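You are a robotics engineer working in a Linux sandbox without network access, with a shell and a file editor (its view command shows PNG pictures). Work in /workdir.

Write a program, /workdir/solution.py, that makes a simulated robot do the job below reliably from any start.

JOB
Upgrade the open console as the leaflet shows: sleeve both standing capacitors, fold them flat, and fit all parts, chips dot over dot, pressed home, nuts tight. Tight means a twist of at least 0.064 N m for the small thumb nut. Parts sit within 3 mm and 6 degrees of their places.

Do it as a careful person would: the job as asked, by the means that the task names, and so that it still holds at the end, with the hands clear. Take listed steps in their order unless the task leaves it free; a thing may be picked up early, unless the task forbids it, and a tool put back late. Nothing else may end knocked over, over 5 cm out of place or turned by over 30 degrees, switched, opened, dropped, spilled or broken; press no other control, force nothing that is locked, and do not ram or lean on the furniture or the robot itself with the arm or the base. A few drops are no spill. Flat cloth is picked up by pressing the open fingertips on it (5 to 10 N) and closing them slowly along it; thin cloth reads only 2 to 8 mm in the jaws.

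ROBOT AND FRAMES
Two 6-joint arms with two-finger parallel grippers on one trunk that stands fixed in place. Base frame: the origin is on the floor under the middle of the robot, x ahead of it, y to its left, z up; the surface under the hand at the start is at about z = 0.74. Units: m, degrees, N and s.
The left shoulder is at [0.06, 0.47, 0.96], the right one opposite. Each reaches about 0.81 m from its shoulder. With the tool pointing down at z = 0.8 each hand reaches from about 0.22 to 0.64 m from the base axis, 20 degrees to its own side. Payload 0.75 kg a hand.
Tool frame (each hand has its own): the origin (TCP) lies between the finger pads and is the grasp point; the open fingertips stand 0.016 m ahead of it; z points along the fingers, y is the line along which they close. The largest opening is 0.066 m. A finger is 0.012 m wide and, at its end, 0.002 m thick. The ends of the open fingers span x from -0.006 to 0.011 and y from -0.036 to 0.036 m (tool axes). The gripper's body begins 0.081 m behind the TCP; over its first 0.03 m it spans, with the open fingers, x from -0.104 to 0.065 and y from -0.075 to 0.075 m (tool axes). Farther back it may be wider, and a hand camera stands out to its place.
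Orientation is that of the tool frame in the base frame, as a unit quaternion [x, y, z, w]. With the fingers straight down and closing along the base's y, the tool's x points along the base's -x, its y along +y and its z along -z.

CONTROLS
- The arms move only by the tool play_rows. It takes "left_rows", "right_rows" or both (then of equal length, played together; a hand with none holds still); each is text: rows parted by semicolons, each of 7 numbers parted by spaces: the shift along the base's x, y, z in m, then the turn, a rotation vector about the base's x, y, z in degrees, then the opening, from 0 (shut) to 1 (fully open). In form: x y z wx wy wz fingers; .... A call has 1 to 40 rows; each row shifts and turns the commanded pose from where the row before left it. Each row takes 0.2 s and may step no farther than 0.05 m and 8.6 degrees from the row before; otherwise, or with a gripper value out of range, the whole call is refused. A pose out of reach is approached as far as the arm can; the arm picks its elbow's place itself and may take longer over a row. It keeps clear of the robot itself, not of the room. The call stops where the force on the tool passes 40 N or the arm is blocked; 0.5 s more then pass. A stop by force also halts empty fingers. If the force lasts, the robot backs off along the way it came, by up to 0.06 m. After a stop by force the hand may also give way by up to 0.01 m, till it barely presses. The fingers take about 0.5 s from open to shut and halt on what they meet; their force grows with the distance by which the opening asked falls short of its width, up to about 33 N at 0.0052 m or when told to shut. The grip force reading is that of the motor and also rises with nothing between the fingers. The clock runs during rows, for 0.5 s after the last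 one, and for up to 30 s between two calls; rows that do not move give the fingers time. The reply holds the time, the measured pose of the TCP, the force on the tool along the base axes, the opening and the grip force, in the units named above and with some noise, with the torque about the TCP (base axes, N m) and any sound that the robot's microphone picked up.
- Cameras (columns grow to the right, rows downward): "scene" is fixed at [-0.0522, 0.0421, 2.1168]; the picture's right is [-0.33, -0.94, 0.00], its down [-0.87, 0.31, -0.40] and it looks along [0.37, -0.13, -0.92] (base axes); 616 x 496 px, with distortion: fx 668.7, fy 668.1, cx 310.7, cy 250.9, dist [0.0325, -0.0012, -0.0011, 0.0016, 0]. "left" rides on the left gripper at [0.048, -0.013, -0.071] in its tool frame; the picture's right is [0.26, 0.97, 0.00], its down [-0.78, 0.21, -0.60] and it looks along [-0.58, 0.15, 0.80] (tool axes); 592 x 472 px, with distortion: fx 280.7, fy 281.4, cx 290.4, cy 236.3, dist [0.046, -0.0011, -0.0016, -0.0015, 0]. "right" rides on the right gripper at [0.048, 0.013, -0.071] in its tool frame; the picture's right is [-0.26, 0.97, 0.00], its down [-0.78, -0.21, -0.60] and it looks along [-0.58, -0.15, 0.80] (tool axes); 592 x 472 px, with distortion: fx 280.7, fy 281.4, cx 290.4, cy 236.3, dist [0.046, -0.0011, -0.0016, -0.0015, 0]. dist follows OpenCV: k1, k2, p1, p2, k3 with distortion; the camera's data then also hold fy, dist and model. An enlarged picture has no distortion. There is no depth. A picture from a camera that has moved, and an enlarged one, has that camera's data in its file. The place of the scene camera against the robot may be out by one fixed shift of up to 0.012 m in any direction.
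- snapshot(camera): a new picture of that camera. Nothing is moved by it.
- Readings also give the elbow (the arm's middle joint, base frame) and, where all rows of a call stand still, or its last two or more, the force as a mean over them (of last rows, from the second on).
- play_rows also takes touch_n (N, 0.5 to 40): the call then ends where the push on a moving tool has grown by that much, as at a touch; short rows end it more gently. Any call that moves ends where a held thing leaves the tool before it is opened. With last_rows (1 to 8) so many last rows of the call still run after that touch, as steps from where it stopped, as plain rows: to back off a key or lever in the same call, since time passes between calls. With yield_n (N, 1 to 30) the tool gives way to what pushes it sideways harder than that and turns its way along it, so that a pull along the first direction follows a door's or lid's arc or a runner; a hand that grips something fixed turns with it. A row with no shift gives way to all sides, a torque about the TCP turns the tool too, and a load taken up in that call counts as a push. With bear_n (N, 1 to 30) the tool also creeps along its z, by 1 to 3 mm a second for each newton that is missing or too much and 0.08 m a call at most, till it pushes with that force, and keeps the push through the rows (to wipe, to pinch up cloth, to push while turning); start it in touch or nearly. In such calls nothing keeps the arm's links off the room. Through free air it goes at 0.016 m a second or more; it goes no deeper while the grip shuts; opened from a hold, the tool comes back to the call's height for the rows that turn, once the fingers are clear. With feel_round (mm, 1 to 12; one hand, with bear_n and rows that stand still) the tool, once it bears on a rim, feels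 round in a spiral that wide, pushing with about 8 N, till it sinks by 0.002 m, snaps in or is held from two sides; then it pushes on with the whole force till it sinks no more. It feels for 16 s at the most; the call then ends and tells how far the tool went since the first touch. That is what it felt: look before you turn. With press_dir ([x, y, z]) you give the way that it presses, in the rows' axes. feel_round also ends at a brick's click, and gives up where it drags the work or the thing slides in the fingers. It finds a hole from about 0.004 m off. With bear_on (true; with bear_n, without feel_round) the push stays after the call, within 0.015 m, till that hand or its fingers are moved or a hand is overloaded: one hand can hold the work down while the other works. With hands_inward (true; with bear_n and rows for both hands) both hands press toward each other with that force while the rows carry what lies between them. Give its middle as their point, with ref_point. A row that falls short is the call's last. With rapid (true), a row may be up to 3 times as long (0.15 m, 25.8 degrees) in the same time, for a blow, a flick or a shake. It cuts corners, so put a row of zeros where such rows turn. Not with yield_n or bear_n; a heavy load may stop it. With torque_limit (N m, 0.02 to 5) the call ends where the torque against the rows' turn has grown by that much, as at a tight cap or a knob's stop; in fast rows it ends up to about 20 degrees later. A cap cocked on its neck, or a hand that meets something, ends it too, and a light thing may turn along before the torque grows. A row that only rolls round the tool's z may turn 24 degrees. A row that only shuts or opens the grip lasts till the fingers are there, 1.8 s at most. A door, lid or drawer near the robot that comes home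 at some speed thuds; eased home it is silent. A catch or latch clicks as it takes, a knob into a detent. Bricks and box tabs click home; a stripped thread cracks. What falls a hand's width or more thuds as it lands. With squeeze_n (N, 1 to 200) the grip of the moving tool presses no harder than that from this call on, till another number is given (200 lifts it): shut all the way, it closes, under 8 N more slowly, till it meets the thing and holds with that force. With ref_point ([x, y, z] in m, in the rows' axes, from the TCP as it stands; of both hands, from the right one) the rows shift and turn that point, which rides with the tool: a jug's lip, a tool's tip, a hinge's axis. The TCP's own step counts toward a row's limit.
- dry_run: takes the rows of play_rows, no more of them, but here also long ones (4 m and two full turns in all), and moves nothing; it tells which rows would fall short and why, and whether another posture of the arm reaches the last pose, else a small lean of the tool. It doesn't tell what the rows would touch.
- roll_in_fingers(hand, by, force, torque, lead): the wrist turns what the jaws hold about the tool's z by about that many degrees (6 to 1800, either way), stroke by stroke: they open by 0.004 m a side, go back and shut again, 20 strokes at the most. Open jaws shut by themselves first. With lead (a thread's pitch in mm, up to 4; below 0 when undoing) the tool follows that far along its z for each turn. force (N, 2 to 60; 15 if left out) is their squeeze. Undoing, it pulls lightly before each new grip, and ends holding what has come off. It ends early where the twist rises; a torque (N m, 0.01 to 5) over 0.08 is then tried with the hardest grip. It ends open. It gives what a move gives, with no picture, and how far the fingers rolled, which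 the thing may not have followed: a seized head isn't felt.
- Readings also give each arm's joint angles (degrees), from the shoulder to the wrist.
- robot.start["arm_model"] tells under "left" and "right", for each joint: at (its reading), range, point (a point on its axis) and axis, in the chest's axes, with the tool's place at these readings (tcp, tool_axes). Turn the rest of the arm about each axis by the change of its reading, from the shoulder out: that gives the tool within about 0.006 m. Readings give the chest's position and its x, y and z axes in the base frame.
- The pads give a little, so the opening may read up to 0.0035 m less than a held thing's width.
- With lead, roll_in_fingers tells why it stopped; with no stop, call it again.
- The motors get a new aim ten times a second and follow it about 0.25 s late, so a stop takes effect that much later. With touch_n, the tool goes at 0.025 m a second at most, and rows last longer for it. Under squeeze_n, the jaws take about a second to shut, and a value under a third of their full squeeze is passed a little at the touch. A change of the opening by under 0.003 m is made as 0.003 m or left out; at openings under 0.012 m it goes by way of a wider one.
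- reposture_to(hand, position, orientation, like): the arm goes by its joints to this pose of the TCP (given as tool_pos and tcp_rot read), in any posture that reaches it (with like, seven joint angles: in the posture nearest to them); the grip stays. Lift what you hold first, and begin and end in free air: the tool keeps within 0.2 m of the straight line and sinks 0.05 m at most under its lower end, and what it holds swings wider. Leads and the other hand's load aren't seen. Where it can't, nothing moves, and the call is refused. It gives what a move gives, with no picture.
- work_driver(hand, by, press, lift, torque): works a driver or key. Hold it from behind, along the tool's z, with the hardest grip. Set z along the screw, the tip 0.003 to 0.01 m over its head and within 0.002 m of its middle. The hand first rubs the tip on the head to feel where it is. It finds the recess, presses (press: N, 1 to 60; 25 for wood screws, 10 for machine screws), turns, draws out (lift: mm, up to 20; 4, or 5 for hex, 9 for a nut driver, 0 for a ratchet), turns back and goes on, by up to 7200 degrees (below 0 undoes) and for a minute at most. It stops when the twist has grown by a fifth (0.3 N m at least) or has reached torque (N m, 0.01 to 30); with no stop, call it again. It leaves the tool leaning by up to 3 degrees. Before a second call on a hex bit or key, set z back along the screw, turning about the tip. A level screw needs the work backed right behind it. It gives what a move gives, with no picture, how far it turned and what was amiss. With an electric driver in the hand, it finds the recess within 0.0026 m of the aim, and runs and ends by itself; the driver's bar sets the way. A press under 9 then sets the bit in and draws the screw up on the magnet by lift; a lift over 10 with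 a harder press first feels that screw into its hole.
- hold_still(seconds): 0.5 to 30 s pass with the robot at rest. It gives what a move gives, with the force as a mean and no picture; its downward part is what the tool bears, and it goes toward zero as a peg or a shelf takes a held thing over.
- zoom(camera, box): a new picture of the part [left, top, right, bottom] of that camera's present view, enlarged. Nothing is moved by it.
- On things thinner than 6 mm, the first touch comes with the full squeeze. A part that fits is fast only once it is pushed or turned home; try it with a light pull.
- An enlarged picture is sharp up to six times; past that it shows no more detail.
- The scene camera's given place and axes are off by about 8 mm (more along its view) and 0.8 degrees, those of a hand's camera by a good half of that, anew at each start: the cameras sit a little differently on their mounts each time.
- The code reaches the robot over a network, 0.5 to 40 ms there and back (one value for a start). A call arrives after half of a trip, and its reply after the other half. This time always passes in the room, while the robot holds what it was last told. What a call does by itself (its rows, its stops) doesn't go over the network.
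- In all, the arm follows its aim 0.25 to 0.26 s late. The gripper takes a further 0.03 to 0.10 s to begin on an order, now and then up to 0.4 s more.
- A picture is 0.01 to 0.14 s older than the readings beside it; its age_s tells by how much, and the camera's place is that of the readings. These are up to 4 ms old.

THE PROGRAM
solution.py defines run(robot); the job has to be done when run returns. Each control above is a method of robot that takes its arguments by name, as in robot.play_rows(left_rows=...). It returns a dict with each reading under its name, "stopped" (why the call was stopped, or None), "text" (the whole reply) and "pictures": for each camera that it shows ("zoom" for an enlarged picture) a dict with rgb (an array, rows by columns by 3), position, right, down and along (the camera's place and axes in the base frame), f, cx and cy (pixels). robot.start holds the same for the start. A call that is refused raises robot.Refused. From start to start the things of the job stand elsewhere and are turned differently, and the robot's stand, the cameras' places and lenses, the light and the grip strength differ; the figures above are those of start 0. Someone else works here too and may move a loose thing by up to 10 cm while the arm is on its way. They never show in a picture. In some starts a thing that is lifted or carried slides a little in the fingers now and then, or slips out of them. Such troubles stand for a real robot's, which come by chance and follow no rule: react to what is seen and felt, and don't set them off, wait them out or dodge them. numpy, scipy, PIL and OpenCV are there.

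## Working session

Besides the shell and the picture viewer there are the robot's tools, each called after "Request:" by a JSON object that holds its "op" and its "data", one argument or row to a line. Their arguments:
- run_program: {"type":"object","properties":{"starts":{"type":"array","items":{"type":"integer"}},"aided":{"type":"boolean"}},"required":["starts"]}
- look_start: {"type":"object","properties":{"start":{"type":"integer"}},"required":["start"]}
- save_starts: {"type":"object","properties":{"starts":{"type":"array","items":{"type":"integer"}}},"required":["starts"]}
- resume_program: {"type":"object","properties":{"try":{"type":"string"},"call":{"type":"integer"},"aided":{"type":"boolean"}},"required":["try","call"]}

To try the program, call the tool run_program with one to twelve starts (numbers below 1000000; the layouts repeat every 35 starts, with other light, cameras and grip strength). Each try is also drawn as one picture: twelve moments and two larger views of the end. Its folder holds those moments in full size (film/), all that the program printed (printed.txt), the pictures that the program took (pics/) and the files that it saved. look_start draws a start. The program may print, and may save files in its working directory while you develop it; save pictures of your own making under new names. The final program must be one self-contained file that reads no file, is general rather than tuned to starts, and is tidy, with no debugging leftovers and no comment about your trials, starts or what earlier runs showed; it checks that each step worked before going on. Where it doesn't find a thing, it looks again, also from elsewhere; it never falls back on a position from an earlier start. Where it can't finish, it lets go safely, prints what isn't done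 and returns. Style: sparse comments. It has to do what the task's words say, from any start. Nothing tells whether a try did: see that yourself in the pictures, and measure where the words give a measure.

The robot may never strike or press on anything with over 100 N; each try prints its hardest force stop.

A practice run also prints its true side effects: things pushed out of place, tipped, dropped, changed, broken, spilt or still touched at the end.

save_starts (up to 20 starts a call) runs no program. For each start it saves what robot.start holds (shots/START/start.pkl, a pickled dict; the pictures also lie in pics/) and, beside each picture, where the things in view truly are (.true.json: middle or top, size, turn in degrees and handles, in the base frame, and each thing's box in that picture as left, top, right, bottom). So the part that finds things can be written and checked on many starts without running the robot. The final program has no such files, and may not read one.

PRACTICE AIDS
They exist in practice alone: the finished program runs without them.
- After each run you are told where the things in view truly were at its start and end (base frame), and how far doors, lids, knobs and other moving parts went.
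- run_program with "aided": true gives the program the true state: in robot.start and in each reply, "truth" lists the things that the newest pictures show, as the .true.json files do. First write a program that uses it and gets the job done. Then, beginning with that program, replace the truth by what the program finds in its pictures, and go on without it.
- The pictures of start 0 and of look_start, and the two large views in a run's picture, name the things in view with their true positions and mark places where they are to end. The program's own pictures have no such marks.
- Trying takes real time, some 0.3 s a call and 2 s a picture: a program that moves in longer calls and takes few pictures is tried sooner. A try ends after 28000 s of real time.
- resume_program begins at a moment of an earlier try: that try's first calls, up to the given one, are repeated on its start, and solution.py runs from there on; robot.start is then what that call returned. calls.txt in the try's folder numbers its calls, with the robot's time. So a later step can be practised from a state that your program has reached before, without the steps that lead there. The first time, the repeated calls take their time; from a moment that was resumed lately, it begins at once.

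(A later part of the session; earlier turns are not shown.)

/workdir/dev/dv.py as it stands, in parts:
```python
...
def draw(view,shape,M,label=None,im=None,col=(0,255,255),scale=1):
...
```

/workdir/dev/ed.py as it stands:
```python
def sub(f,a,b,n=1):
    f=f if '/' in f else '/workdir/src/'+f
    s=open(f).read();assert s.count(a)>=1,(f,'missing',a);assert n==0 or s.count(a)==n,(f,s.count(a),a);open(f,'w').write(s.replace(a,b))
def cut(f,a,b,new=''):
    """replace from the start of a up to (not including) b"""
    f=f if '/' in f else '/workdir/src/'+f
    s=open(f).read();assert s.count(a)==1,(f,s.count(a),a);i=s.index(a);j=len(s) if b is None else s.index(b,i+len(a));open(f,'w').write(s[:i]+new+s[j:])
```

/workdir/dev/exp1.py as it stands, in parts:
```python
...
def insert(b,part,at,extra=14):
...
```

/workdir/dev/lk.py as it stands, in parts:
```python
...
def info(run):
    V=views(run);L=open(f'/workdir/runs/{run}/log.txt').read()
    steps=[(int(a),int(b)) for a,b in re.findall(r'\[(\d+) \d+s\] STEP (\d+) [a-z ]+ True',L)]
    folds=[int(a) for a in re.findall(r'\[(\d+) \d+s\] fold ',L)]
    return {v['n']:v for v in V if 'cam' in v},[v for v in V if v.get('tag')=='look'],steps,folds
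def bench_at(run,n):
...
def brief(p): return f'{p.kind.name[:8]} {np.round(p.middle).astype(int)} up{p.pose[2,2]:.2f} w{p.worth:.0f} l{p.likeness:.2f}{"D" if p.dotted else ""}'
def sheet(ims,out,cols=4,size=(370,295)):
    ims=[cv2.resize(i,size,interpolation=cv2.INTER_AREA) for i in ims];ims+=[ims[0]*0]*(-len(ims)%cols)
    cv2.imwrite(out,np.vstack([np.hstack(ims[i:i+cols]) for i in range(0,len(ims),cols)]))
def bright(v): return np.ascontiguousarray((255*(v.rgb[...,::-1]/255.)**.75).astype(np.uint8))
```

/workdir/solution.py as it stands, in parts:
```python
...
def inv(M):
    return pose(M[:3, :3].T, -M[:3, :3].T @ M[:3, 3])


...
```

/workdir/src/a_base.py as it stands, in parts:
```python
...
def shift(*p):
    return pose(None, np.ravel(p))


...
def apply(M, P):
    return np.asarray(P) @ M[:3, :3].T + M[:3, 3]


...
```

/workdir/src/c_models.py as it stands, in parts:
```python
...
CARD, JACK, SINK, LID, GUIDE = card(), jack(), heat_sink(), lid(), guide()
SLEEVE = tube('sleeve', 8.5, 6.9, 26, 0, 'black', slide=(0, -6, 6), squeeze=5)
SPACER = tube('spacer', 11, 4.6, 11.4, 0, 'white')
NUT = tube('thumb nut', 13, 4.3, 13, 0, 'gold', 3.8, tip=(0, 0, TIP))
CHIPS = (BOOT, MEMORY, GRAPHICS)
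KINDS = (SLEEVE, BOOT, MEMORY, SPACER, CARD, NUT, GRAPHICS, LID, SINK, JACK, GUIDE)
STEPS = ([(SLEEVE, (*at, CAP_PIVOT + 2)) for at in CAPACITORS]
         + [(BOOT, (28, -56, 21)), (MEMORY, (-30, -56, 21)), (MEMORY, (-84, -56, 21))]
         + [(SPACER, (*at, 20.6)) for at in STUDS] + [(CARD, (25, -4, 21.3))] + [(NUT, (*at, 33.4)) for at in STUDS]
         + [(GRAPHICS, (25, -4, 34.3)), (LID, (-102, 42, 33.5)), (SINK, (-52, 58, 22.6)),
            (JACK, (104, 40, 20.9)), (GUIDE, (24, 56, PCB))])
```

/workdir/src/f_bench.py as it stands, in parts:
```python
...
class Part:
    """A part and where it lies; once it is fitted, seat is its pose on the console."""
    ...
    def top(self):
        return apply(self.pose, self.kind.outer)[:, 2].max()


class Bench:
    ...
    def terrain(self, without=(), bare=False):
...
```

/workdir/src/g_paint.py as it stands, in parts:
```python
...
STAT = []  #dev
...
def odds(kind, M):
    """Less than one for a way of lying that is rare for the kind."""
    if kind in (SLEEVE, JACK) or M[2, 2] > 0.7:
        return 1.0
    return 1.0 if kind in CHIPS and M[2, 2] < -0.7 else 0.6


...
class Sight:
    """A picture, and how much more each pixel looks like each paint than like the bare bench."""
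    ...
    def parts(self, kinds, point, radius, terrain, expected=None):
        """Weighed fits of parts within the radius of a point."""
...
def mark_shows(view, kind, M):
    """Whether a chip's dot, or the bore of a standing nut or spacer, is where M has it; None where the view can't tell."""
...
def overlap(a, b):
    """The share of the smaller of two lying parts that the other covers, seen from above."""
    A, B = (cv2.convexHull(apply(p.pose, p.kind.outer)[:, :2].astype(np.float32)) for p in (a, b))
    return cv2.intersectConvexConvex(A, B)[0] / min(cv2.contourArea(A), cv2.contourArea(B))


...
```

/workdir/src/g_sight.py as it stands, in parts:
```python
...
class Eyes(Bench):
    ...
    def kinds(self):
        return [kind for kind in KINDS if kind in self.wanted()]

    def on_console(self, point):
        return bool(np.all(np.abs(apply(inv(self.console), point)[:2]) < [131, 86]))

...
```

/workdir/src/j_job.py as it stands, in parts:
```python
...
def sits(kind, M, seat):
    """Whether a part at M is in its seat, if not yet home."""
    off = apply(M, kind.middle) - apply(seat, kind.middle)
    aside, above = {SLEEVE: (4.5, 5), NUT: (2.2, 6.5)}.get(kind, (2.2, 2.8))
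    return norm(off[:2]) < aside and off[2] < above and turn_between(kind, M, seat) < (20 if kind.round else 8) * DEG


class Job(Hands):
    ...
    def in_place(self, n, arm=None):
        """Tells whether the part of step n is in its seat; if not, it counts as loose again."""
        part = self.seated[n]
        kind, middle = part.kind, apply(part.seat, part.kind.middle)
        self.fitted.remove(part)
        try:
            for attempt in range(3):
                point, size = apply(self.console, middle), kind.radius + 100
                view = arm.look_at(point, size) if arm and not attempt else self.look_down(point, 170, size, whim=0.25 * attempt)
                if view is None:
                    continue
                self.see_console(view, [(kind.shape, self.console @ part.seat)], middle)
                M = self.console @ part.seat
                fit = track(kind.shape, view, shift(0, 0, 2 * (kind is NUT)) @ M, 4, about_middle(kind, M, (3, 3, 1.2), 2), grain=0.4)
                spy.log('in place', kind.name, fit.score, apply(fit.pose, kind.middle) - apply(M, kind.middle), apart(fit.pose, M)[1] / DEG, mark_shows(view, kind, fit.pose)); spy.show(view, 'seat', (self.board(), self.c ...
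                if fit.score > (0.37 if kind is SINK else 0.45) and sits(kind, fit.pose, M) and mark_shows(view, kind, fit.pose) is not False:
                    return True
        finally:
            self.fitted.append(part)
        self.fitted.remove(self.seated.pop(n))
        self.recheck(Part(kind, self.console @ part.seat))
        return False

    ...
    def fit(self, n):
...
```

View /tmp/m.png

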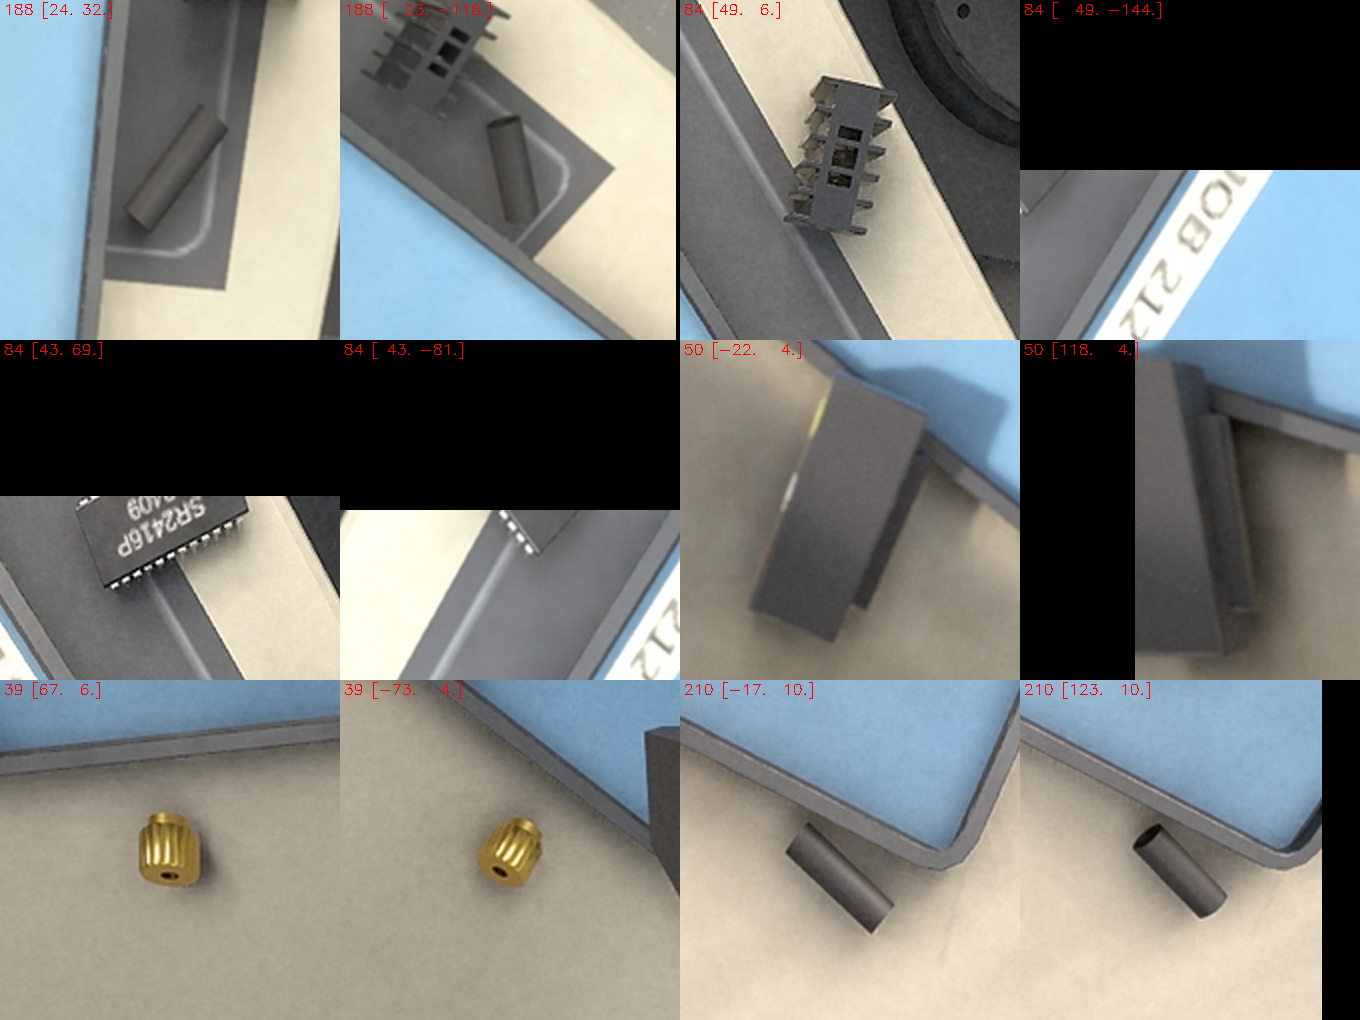

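```bash
cd /workdir/dev && cat > t34.py <<'E'
from lk import *
import g_paint,time
from i_hands import *
ims=[]
for run,n,k in (('012_start13',527,2),('012_start13',661,3),('012_start13',816,3),('012_start13',1151,8),('012_start13',1390,8),('012_start13',1487,None),('012_start13',1556,8),('012_start13',1567,None),('012_start5',652,2),('012_start5',655,None),('012_start5',1097,None),('012_start13',1495,None)):
    b,v,st=bench_at(run,n)
    if run=='012_start5' and n==1097: b.fitted=[]
    exp=None if k is None else Part(STEPS[k][0],b.console@shift(STEPS[k][1]))
    for e in ([None,exp] if exp else [None]):
        t=time.time();g_paint.STAT.clear();fits=sorted(Sight(b,v,st['point']).parts(b.kinds(),st['point'],st['radius'],b.terrain(bare=True),e),key=lambda f:-f.worth)
        print(run,n,'hint' if e else '',[brief(f)+f' e{f.score:.2f}' for f in fits[:4]],round(time.time()-t,1))
    im=bright(v)
    if fits: draw(v,fits[0].kind.shape,fits[0].pose,im=im)
    ims.append(im)
sheet(ims,'/tmp/m.png')
E
python3 t34.py
```

```text
012_start13 527  ['boot chi [422 -85 773] up1.00 w615 l0.89D e0.85', 'boot chi [422 -85 773] up1.00 w604 l0.88D e0.82', 'boot chi [422 -85 773] up1.00 w243 l0.35 e0.71', 'boot chi [422 -85 773] up1.00 w233 l0.34 e0.70'] 3.8
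012_start13 527 hint ['boot chi [422 -85 773] up1.00 w615 l0.89D e0.85', 'boot chi [422 -86 772] up1.00 w606 l0.88D e0.82', 'boot chi [422 -85 773] up1.00 w604 l0.88D e0.82', 'boot chi [422 -85 773] up1.00 w243 l0.35 e0.71'] 3.1
012_start13 661  ['memory c [421 -26 773] up1.00 w529 l0.89D e0.81', 'memory c [422 -26 774] up-1.00 w307 l0.59 e0.76', 'memory c [422 -26 774] up-1.00 w307 l0.59 e0.76', 'boot chi [421 -24 774] up-1.00 w242 l0.41 e0.69'] 2.5
012_start13 661 hint ['memory c [421 -26 771] up1.00 w536 l0.91D e0.81', 'memory c [421 -26 773] up1.00 w529 l0.89D e0.81', 'memory c [422 -26 774] up-1.00 w307 l0.59 e0.76', 'memory c [422 -26 774] up-1.00 w307 l0.59 e0.76'] 2.9
012_start13 816  ['memory c [418 -29 772] up1.00 w511 l0.85D e0.69', 'memory c [418 -29 773] up-1.00 w426 l0.79 e0.76', 'memory c [418 -29 773] up-1.00 w426 l0.79 e0.76', 'boot chi [418 -27 773] up-1.00 w335 l0.53 e0.69'] 2.5
012_start13 816 hint ['memory c [418 -29 769] up1.00 w591 l0.99D e0.76', 'memory c [418 -29 772] up1.00 w511 l0.85D e0.69', 'memory c [418 -29 773] up-1.00 w426 l0.79 e0.76', 'memory c [418 -29 773] up-1.00 w426 l0.79 e0.76'] 2.5
012_start13 1151  ['thumb nu [473 -35 785] up1.00 w196 l1.09D e0.90', 'thumb nu [473 -34 790] up1.00 w167 l0.90D e0.82', 'thumb nu [473 -35 790] up-1.00 w49 l0.28D e0.53', 'thumb nu [473 -35 786] up-1.00 w44 l0.25D e0.49'] 1.4
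012_start13 1151 hint ['thumb nu [473 -35 786] up1.00 w204 l1.13D e0.93', 'thumb nu [473 -35 785] up1.00 w196 l1.09D e0.90', 'thumb nu [473 -34 790] up1.00 w167 l0.90D e0.82', 'thumb nu [473 -35 790] up-1.00 w49 l0.28D e0.53'] 1.9
012_start13 1390  ['thumb nu [464 -43 785] up1.00 w187 l1.01D e0.87', 'thumb nu [465 -42 790] up1.00 w135 l0.73D e0.72', 'thumb nu [465 -43 790] up-1.00 w65 l0.38D e0.59', 'thumb nu [464 -43 785] up-1.00 w43 l0.25D e0.51'] 1.4
012_start13 1390 hint ['thumb nu [464 -43 785] up1.00 w203 l1.11D e0.94', 'thumb nu [464 -43 785] up1.00 w187 l1.01D e0.87', 'thumb nu [465 -42 790] up1.00 w135 l0.73D e0.72', 'thumb nu [465 -43 790] up-1.00 w65 l0.38D e0.59'] 2.6
012_start13 1487  ['thumb nu [424 201 752] up-0.05 w113 l0.53 e0.57', 'thumb nu [424 201 752] up1.00 w82 l0.44 e0.48', 'thumb nu [424 201 752] up-1.00 w38 l0.22 e0.32'] 0.9
012_start13 1556  ['thumb nu [465 -43 785] up1.00 w183 l0.92D e0.83', 'thumb nu [465 -43 790] up1.00 w160 l0.82D e0.77', 'thumb nu [435 -75 772] up1.00 w70 l0.34 e0.48', 'thumb nu [434 -76 771] up-1.00 w57 l0.29 e0.42'] 2.2
012_start13 1556 hint ['thumb nu [465 -43 786] up1.00 w190 l0.95D e0.86', 'thumb nu [465 -43 785] up1.00 w183 l0.92D e0.83', 'thumb nu [465 -43 790] up1.00 w160 l0.82D e0.77', 'thumb nu [435 -75 772] up1.00 w70 l0.34 e0.48'] 2.5
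012_start13 1567  ['boot chi [ 438 -104  769] up-1.00 w496 l0.75 e0.63', 'boot chi [ 438 -104  769] up-1.00 w496 l0.75 e0.63', 'boot chi [ 436 -104  776] up-0.87 w262 l0.42 e0.45', 'boot chi [ 436 -104  776] up-0.87 w262 l0.42 e0.45'] 2.9
012_start5 652  ['boot chi [412 -78 772] up1.00 w496 l0.71D e0.71', 'boot chi [412 -78 772] up1.00 w191 l0.27 e0.60', 'memory c [422 -75 777] up-0.09 w58 l0.24 e0.58', 'memory c [422 -75 777] up-0.09 w57 l0.24 e0.58'] 2.5
012_start5 652 hint ['boot chi [412 -78 771] up1.00 w567 l0.81D e0.76', 'boot chi [412 -78 772] up1.00 w496 l0.71D e0.71', 'boot chi [412 -78 772] up1.00 w191 l0.27 e0.60', 'memory c [422 -75 777] up-0.09 w58 l0.24 e0.58'] 3.8
012_start5 655  ['boot chi [412 -78 773] up1.00 w517 l0.73D e0.63', 'spacer [ 330 -119  751] up1.00 w257 l1.40D e0.70', 'boot chi [412 -78 773] up1.00 w182 l0.26 e0.51', 'memory c [422 -22 777] up-0.08 w76 l0.30 e0.64'] 5.1
012_start5 1097  ['memory c [348  94 753] up0.00 w175 l0.94 e0.69', 'memory c [348  94 753] up0.00 w167 l0.89 e0.69', 'boot chi [346  95 753] up0.00 w77 l0.35 e0.65', 'memory c [351  98 753] up0.03 w75 l0.45 e0.57'] 1.3
012_start13 1495  ['thumb nu [424 201 752] up-0.00 w91 l0.44 e0.50', 'thumb nu [423 201 752] up1.00 w62 l0.31 e0.42'] 0.7
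```

View /tmp/m.png

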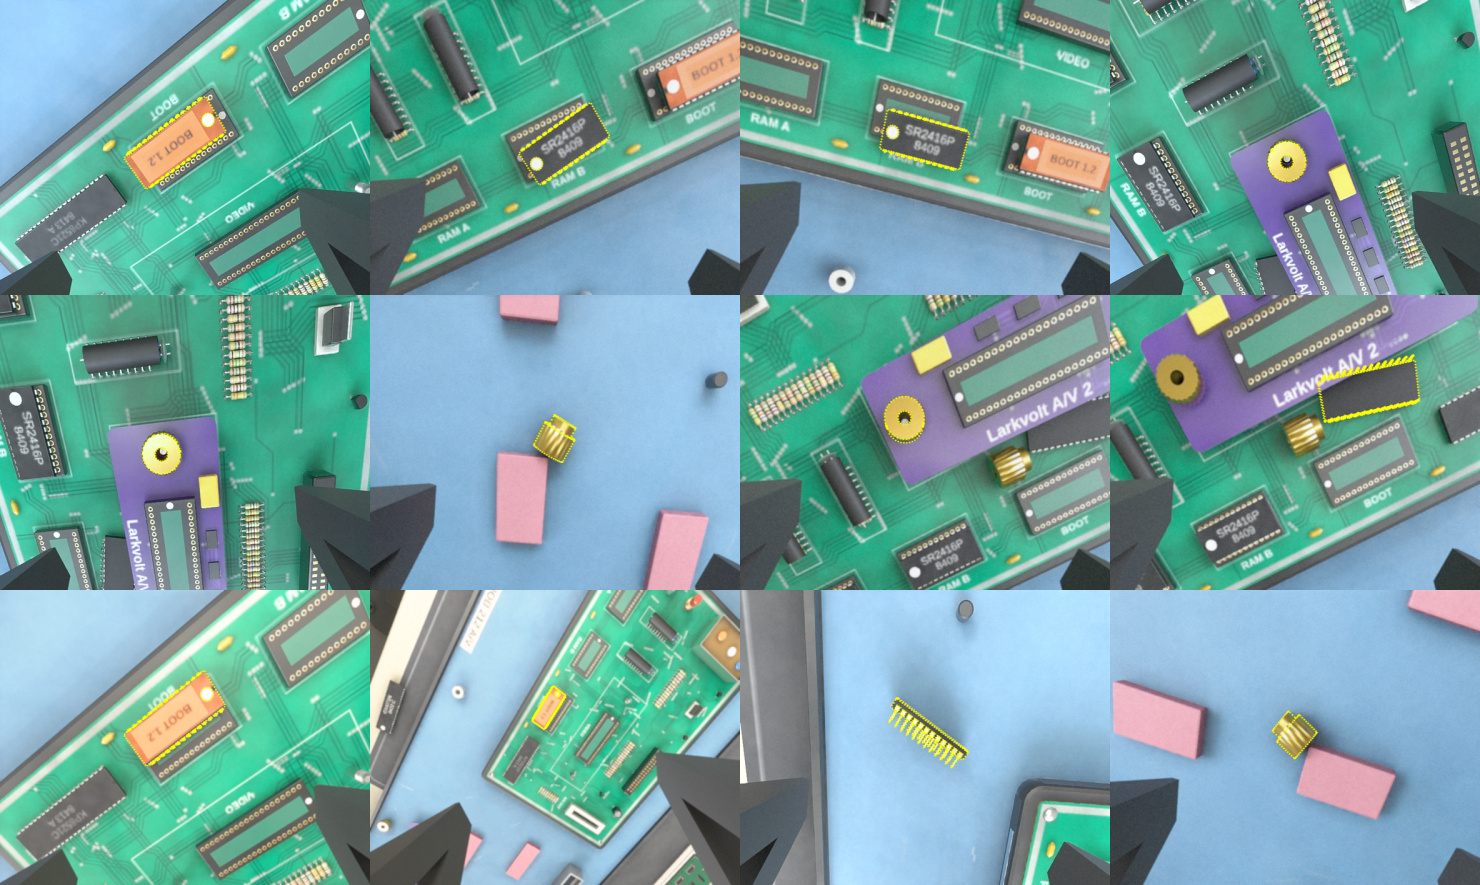

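```bash
cd /workdir/dev && cat > /tmp/e6.py <<'E'
import sys; sys.path.insert(0,'/workdir/dev')
from ed import *
G='g_paint.py'
sub(G,"if kind in (SLEEVE, JACK) or M[2, 2] > 0.7:","if kind in (SLEEVE, JACK, NUT) or M[2, 2] > 0.7:")
sub(G,"return 1.0 if kind in CHIPS and M[2, 2] < -0.7 else 0.6","return 1.0 if kind in (*CHIPS, SPACER) and M[2, 2] < -0.7 else 0.6")
sub('j_job.py',"""                if fit.score > (0.37 if kind is SINK else 0.45) and sits(kind, fit.pose, M) and mark_shows(view, kind, fit.pose) is not False:
""","""                wrong_way = kind in CHIPS and mark_shows(view, kind, fit.pose) is False
                if fit.score > (0.37 if kind is SINK else 0.45) and sits(kind, fit.pose, M) and not wrong_way:
""")
E
python3 /tmp/e6.py; cat > t35.py <<'E'
"""all look pictures of the 012 runs with the new Sight: nuts and spacers, and clues on the console"""
from lk import *
import g_paint,time
run=sys.argv[1];cams,looks,_,_=info(run)
for st in looks[::int(sys.argv[2])]:
    b,v,st=bench_at(run,st['seen']);S=Sight(b,v,st['point'],True);fits=sorted(S.parts(KINDS,st['point'],st['radius'],b.terrain(bare=True)),key=lambda f:-f.worth);top=[]
    for f in fits:
        if all(overlap(f,t)<.35 for t in top): top.append(f)
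    for f in top:
        if f.kind in(NUT,SPACER) or (b.on_console(f.middle) and f.likeness>.3):
            g_paint.STAT.clear();mark_shows(v,f.kind,f.pose);print(run[4:],st['seen'],'C' if b.on_console(f.middle) else ' ',brief(f),f'e{f.score:.2f}',np.round(g_paint.STAT[0][1:],2) if g_paint.STAT else '',np.round(apply(inv(b.console),f.middle)) if b.on_console(f.middle) else '')
E
(python3 t35.py 012_start0 1 > /tmp/a0.txt 2>&1; python3 t35.py 012_start5 3 >> /tmp/a0.txt 2>&1) & (python3 t35.py 012_start2 1 > /tmp/a1.txt 2>&1; python3 t35.py 012_start13 3 >> /tmp/a1.txt 2>&1); wait; cat /tmp/a0.txt /tmp/a1.txt | cut -c1-130 | awk '{ if ($3=="C") c[NR]=$0; else print }END{for(i=1;i<=NR;i++) if(i in c) print c[i]}'
```

```text
start0 124   thumb nu [ 415 -473  746] up1.00 w351 l1.71D e0.84 [0.34 1.   0.34] 
start0 118   thumb nu [ 327 -260  751] up1.00 w462 l2.33D e0.87 [0.2 1.  0.2] 
start0 112   spacer [ 586 -331  751] up1.00 w395 l2.62D e0.86 [0.16 1.   0.17] 
start0 109   spacer [ 567 -175  751] up1.00 w443 l3.08D e0.94 [0.19 1.   0.19] 
start5 126   thumb nu [ 497 -420  746] up1.00 w384 l1.75D e0.72 [0.41 0.99 0.42] 
start5 117   thumb nu [ 322 -302  751] up1.00 w442 l2.39D e0.88 [0.36 1.   0.36] 
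start5 99   spacer [ 330 -118  751] up1.00 w300 l1.87D e0.74 [0.49 1.   0.49] 
start5 690   thumb nu [ 497 -420  746] up1.00 w407 l1.86D e0.78 [0.43 0.99 0.43] 
start5 802   spacer [ 330 -118  751] up1.00 w317 l1.90D e0.77 [0.59 1.   0.6 ] 
start5 811   spacer [ 330 -119  751] up1.00 w246 l1.55D e0.64 [0.41 1.   0.41] 
start5 831   spacer [ 330 -118  751] up1.00 w389 l2.81D e0.83 [0.32 1.   0.32] 
start5 843   spacer [ 330 -119  751] up1.00 w366 l2.33D e0.80 [0.41 0.97 0.43] 
start5 916   spacer [ 331 -119  751] up1.00 w298 l1.57D e0.81 [0.32 0.99 0.32] 
start5 935   thumb nu [ 323 -303  751] up1.00 w374 l1.80D e0.72 [0.39 0.98 0.4 ] 
start2 120   thumb nu [ 403 -431  747] up1.00 w412 l2.11D e0.80 [0.21 0.96 0.22] 
start2 117   thumb nu [ 372 -324  751] up1.00 w389 l2.12D e0.85 [0.16 0.93 0.17] 
start2 114   spacer [ 537 -316  751] up1.00 w425 l2.90D e0.89 [0.2 1.  0.2] 
start2 83   spacer [341  62 746] up1.00 w462 l3.67D e0.92 [0.29 1.   0.29] 
start2 570   spacer [341  63 746] up1.00 w448 l3.39D e0.92 [0.22 1.   0.23] 
start2 576   spacer [341  63 746] up1.00 w363 l2.60D e0.92 [0.37 1.   0.37] 
start13 117   spacer [ 351 -328  751] up1.00 w389 l2.55D e0.85 [0.19 1.   0.19] 
start13 99   spacer [351  -6 751] up1.00 w423 l2.61D e0.86 [0.24 1.   0.24] 
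start13 676   spacer [350  -7 751] up1.00 w216 l1.30D e0.69 [0.38 0.99 0.38] 
start13 1007   spacer [ 351 -328  751] up1.00 w437 l3.16D e0.95 [0.13 0.99 0.13] 
start13 1255   thumb nu [349  40 751] up1.00 w372 l1.96D e0.87 [0.32 1.   0.32] 
start13 1487   thumb nu [424 201 752] up-0.05 w189 l0.89 e0.57  
start0 97 C boot chi [447 -48 773] up0.01 w102 l0.46 e0.67  [ 22. -13.  28.]
start0 97 C boot chi [434 -37 777] up-0.06 w99 l0.34 e0.67  [33. -0. 32.]
start0 87 C boot chi [482  50 773] up-0.01 w54 l0.30 e0.70  [120. -46.  28.]
start0 84 C boot chi [391  52 773] up-0.00 w57 l0.31 e0.71  [121.  45.  28.]
start0 1222 C upgrade  [421 -55 786] up1.00 w994 l0.33 e0.65  [27. -2. 40.]
start5 652 C boot chi [412 -78 772] up1.00 w496 l0.71D e0.71 [2.38 0.93 2.63] [ 28. -62.  27.]
start5 811 C thumb nu [412 -78 776] up0.00 w52 l0.25 e0.28  [ 28. -62.  31.]
start5 811 C thumb nu [410 -88 776] up1.00 w33 l0.17 e0.38 [0.98 1.   0.98] [ 38. -65.  31.]
start5 843 C boot chi [410 -78 774] up1.00 w314 l0.48D e0.65 [1.88 0.85 2.22] [ 29. -64.  28.]
start5 852 C boot chi [411 -78 773] up1.00 w312 l0.46D e0.55 [2.43 0.88 2.88] [ 28. -63.  28.]
start5 926 C boot chi [ 534 -172  773] up-0.08 w48 l0.39 e0.61  [122.  59.  28.]
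start2 96 C boot chi [470 -74 777] up0.00 w91 l0.32 e0.66  [ 27. -60.  32.]
start2 86 C memory c [469  39 777] up-0.08 w86 l0.32 e0.63  [-86. -60.  32.]
start13 527 C boot chi [422 -85 773] up1.00 w615 l0.89D e0.85 [3.15 0.98 3.33] [ 31. -58.  28.]
start13 536 C boot chi [485 -78 777] up0.00 w82 l0.34 e0.65  [23.  5. 32.]
start13 587 C thumb nu [421 -82 776] up0.00 w70 l0.28 e0.40  [ 27. -59.  31.]
start13 587 C graphics [ 420 -178  773] up0.01 w33 l1.31 e0.61  [124. -60.  28.]
start13 596 C boot chi [422 -85 773] up1.00 w319 l0.67 e0.83  [ 31. -58.  28.]
start13 667 C boot chi [422 -87 772] up1.00 w526 l0.68D e0.70 [3.06 0.96 3.34] [ 32. -58.  28.]
start13 667 C memory c [421 -27 772] up1.00 w491 l0.73D e0.73 [3.44 0.98 3.51] [-27. -59.  28.]
start13 676 C memory c [421 -26 773] up1.00 w489 l0.79D e0.70 [3.09 0.95 3.36] [-28. -59.  28.]
start13 816 C memory c [418 -29 772] up1.00 w511 l0.85D e0.69 [3.64 0.97 3.88] [-25. -63.  27.]
start13 1157 C boot chi [444 -88 769] up-1.00 w545 l0.81 e0.72  [ 34. -33.  24.]
start13 1255 C upgrade  [469 -77 785] up1.00 w1958 l0.38 e0.70  [21. -8. 40.]
start13 1255 C boot chi [443 -89 769] up-1.00 w570 l0.82 e0.67  [ 33. -33.  24.]
start13 1255 C memory c [423 -78 777] up0.00 w102 l0.37 e0.70  [ 22. -53.  32.]
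start13 1396 C upgrade  [465 -88 781] up1.00 w1953 l0.43 e0.74  [26. -5. 36.]
start13 1396 C boot chi [437 -97 769] up-1.00 w795 l1.20 e0.83  [ 34. -32.  24.]
start13 1405 C thumb nu [467 -43 785] up1.00 w170 l0.80D e0.87 [0.2  0.99 0.2 ] [-19.  -2.  40.]
start13 1450 C boot chi [437 -97 769] up-1.00 w791 l1.19 e0.81  [ 35. -32.  24.]
start13 1450 C boot chi [420 -94 777] up0.03 w70 l0.33 e0.70  [ 31. -50.  32.]
start13 1459 C thumb nu [465 -44 785] up1.00 w154 l0.77D e0.80 [0.22 1.   0.22] [-18.  -3.  40.]
start13 1459 C memory c [471 -57 790] up0.21 w49 l0.37 e0.64  [-5.  3. 45.]
start13 1556 C thumb nu [465 -43 785] up1.00 w183 l0.92D e0.83 [0.19 0.98 0.2 ] [-20.  -5.  40.]
start13 1556 C thumb nu [434 -76 771] up-1.00 w95 l0.48 e0.42 [1.13 0.87 1.33] [ 12. -36.  26.]
start13 1576 C boot chi [ 438 -104  769] up-1.00 w430 l0.72 e0.67  [ 41. -33.  24.]
start13 1576 C thumb nu [434 -75 772] up0.02 w230 l1.11 e0.58  [ 11. -36.  27.]
```

```bash
cd /workdir && cat runs/012*/log.txt | grep "\] console " | awk '{print $4}' | sort -n | awk '{a[NR]=$1}END{print NR,a[1],a[2],a[3],a[5],a[10],a[int(NR/10)],a[int(NR/2)]}'; grep -h "\] console 0\.[0-5]" runs/012*/log.txt | head -20; sed -n '/def see_board_under/,/def put_in/p;/def press_top/,/strikes = 0/p' src/j_job.py
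```

```text
343 0.42 0.51 0.52 0.55 0.58 0.67 0.75
[1239 1869s] console 0.42 491.12 [17.98  2.86  0.4   0.35 -0.03 -0.07]
[469 772s] console 0.56 1076.17 [ 0.   -0.39 -0.26 -0.16  0.09  0.03]
[480 789s] console 0.59 1147.84 [-0.27  0.03 -0.24 -0.02  0.17  0.08]
[631 1072s] console 0.58 465.79 [ 0.23 -0.35 -0.23 -0.14  0.03 -0.22]
[634 1075s] console 0.56 461.04 [-0.24  0.35 -0.1  -0.2  -0.07  0.05]
[652 1095s] console 0.55 757.66 [ 0.09  0.03 -0.3  -0.14 -0.15 -0.06]
[655 1103s] console 0.55 548.15 [ 0.45 -0.8   0.17 -0.26 -0.15  0.16]
[1527 2421s] console 0.52 640.7 [ 1.43 -0.71  0.73 -0.89 -0.35  0.23]
[1530 2424s] console 0.51 638.33 [-0.07 -0.72 -0.06 -0.92 -0.25  0.04]
[1281 2175s] console 0.55 314.95 [ 0.05 -1.41 -0.19 -0.03 -0.15  0.58]
[1291 2192s] console 0.56 317.89 [ 0.73 -0.26  0.13  0.04 -0.17 -0.08]
[1299 2206s] console 0.59 303.81 [ 0.78 -1.25  0.13  0.11 -0.27  0.51]
    def see_board_under(self, arm, seat):
        kind = arm.load.kind
        middle = apply(seat, kind.middle)
        view = arm.look_at(apply(self.console, middle), 130, False)
        board = self.see_console(view, [(kind.shape, arm.tool @ arm.held)], middle)
        spy.show(view, 'both', (self.board(), board.pose if board else self.console), (kind.shape, arm.tool @ arm.held))  #dev
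        if board is None:
            arm.adrift = True
            raise Trouble('the console is not where it was')

    def offer(self, arm, seat, aside):
        """Lines the load up over its seat and lowers it in; returns the height at which it stays."""
        kind = arm.load.kind
        entry, rest, inside = ENTRIES[kind]

        def tool_at(height):
            return self.console @ shift(*aside, height) @ seat @ inv(arm.held)

        if self.hover(arm, self.console @ shift(0, 0, entry + 16) @ seat).score < 0.25:
            raise Trouble(f'the {kind.name} has turned in the fingers')
        for height in (entry + 9, entry + 5):
            if height < entry + 9:
                see_held(arm)
            self.see_board_under(arm, seat)
            if kind is not SLEEVE and self.terrain().tip_room(tool_at(rest)[None], arm.gap)[0] < -2.5:
                raise Trouble(f'the {kind.name} has slid too far')
            arm.line(tool_at(height))
        left = feel_in(arm, tool_at, entry + 2.5, rest)
        spy.log('left', kind.name, left)  #dev
        if kind is NUT and left < inside + 0.5:
            # A nut that has caught the thread stays behind under a light pull.
            arm.roll(arm.solve(shift(0, 0, -3) @ arm.tool), STROKE)
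            arm.grip(0, 4)
            arm.rise(14)
            arm.grip(0, kind.squeeze)
        elif left > inside or kind in SNAPPING:
            return left
        see_held(arm)
        self.see_board_under(arm, seat)
        off = apply(inv(self.console) @ arm.tool @ arm.held, kind.middle) - apply(seat, kind.middle)
        spy.log('seen at', off)  #dev
        return off[2] if norm(off[:2]) < (4.8 if kind.round else 2.5) else entry

    def put_in(self, arm, seat):
    def press_top(self, n):
        """Presses a part home with the shut fingertips."""
        part = self.seated[n]
        spot = apply(part.seat, [0, 0, part.kind.outer[:, 2].max()])
        arm, M = self.hand_at(apply(self.console, spot) + EZ, self.console[:3, int(part.kind in (LID, JACK))])
        R = M[:3, :3]
        tip = TIP_MIDDLE + 4.5 * np.clip(-R[2, 0] / 0.06, -1, 1) * EX

        def tool_at(height):
            return pose(R, apply(self.console, spot + height * EZ) - R @ tip)

        arm.opening, arm.heard = 34, []
        travel(arm, arm.solve(tool_at(24)), self.terrain())
        self.see_console(arm.look_at(apply(self.console, spot), 120), near=spot)
        arm.grip(0, 200)
        descend(arm, tool_at(0), (10,), 1)
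        feel_in(arm, tool_at, 5, 0, 0)
        press(arm, (12, 20, 27 + 3 * min(part.presses, 1)))
        part.fast, part.presses = 'snap' in arm.heard, part.presses + 1
        arm.rise(24)
        arm.grip(45)
        part.fast = part.fast or (self.in_place(n, arm) and part.presses > 2)

    def tighten(self, n):
        """Runs a nut down its stud stroke by stroke, at last slowly and with the hardest grip."""
        nut = self.seated[n]
        foot = nut.seat[:3, 3]
        arm, M = self.hand_at(apply(self.console, foot + 5 * EZ), self.console[:3, 0])
        R = arm.tool_at(np.r_[arm.solve(M)[:5], -STROKE])[:3, :3]

        def tool_at(height):
            return pose(R, apply(self.console, foot + height * EZ) - R @ [1, 0, TIP])

        arm.opening = 26
        travel(arm, arm.solve(tool_at(28)), self.terrain())
        self.see_console(arm.look_at(apply(self.console, foot), 110), near=foot)
        descend(arm, tool_at(5), (14,))
        strikes = 0
```

```bash
cd /workdir && ls && wc -l src/* && free -m && nproc
```

```text
build.py
dev
mont.py
old
pics
runs
shots
solution.py
src
start0
tmp
      0 src/__pycache__
     79 src/a_base.py
    364 src/b_shape.py
     39 src/c_hand.py
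    224 src/c_models.py
    345 src/d_arm.py
    139 src/e_room.py
    187 src/f_bench.py
    302 src/g_paint.py
    190 src/g_sight.py
    149 src/h_plan.py
      1 src/head.txt
    212 src/i_hands.py
    428 src/j_job.py
   2659 totalwc: src/__pycache__: Is a directory
```

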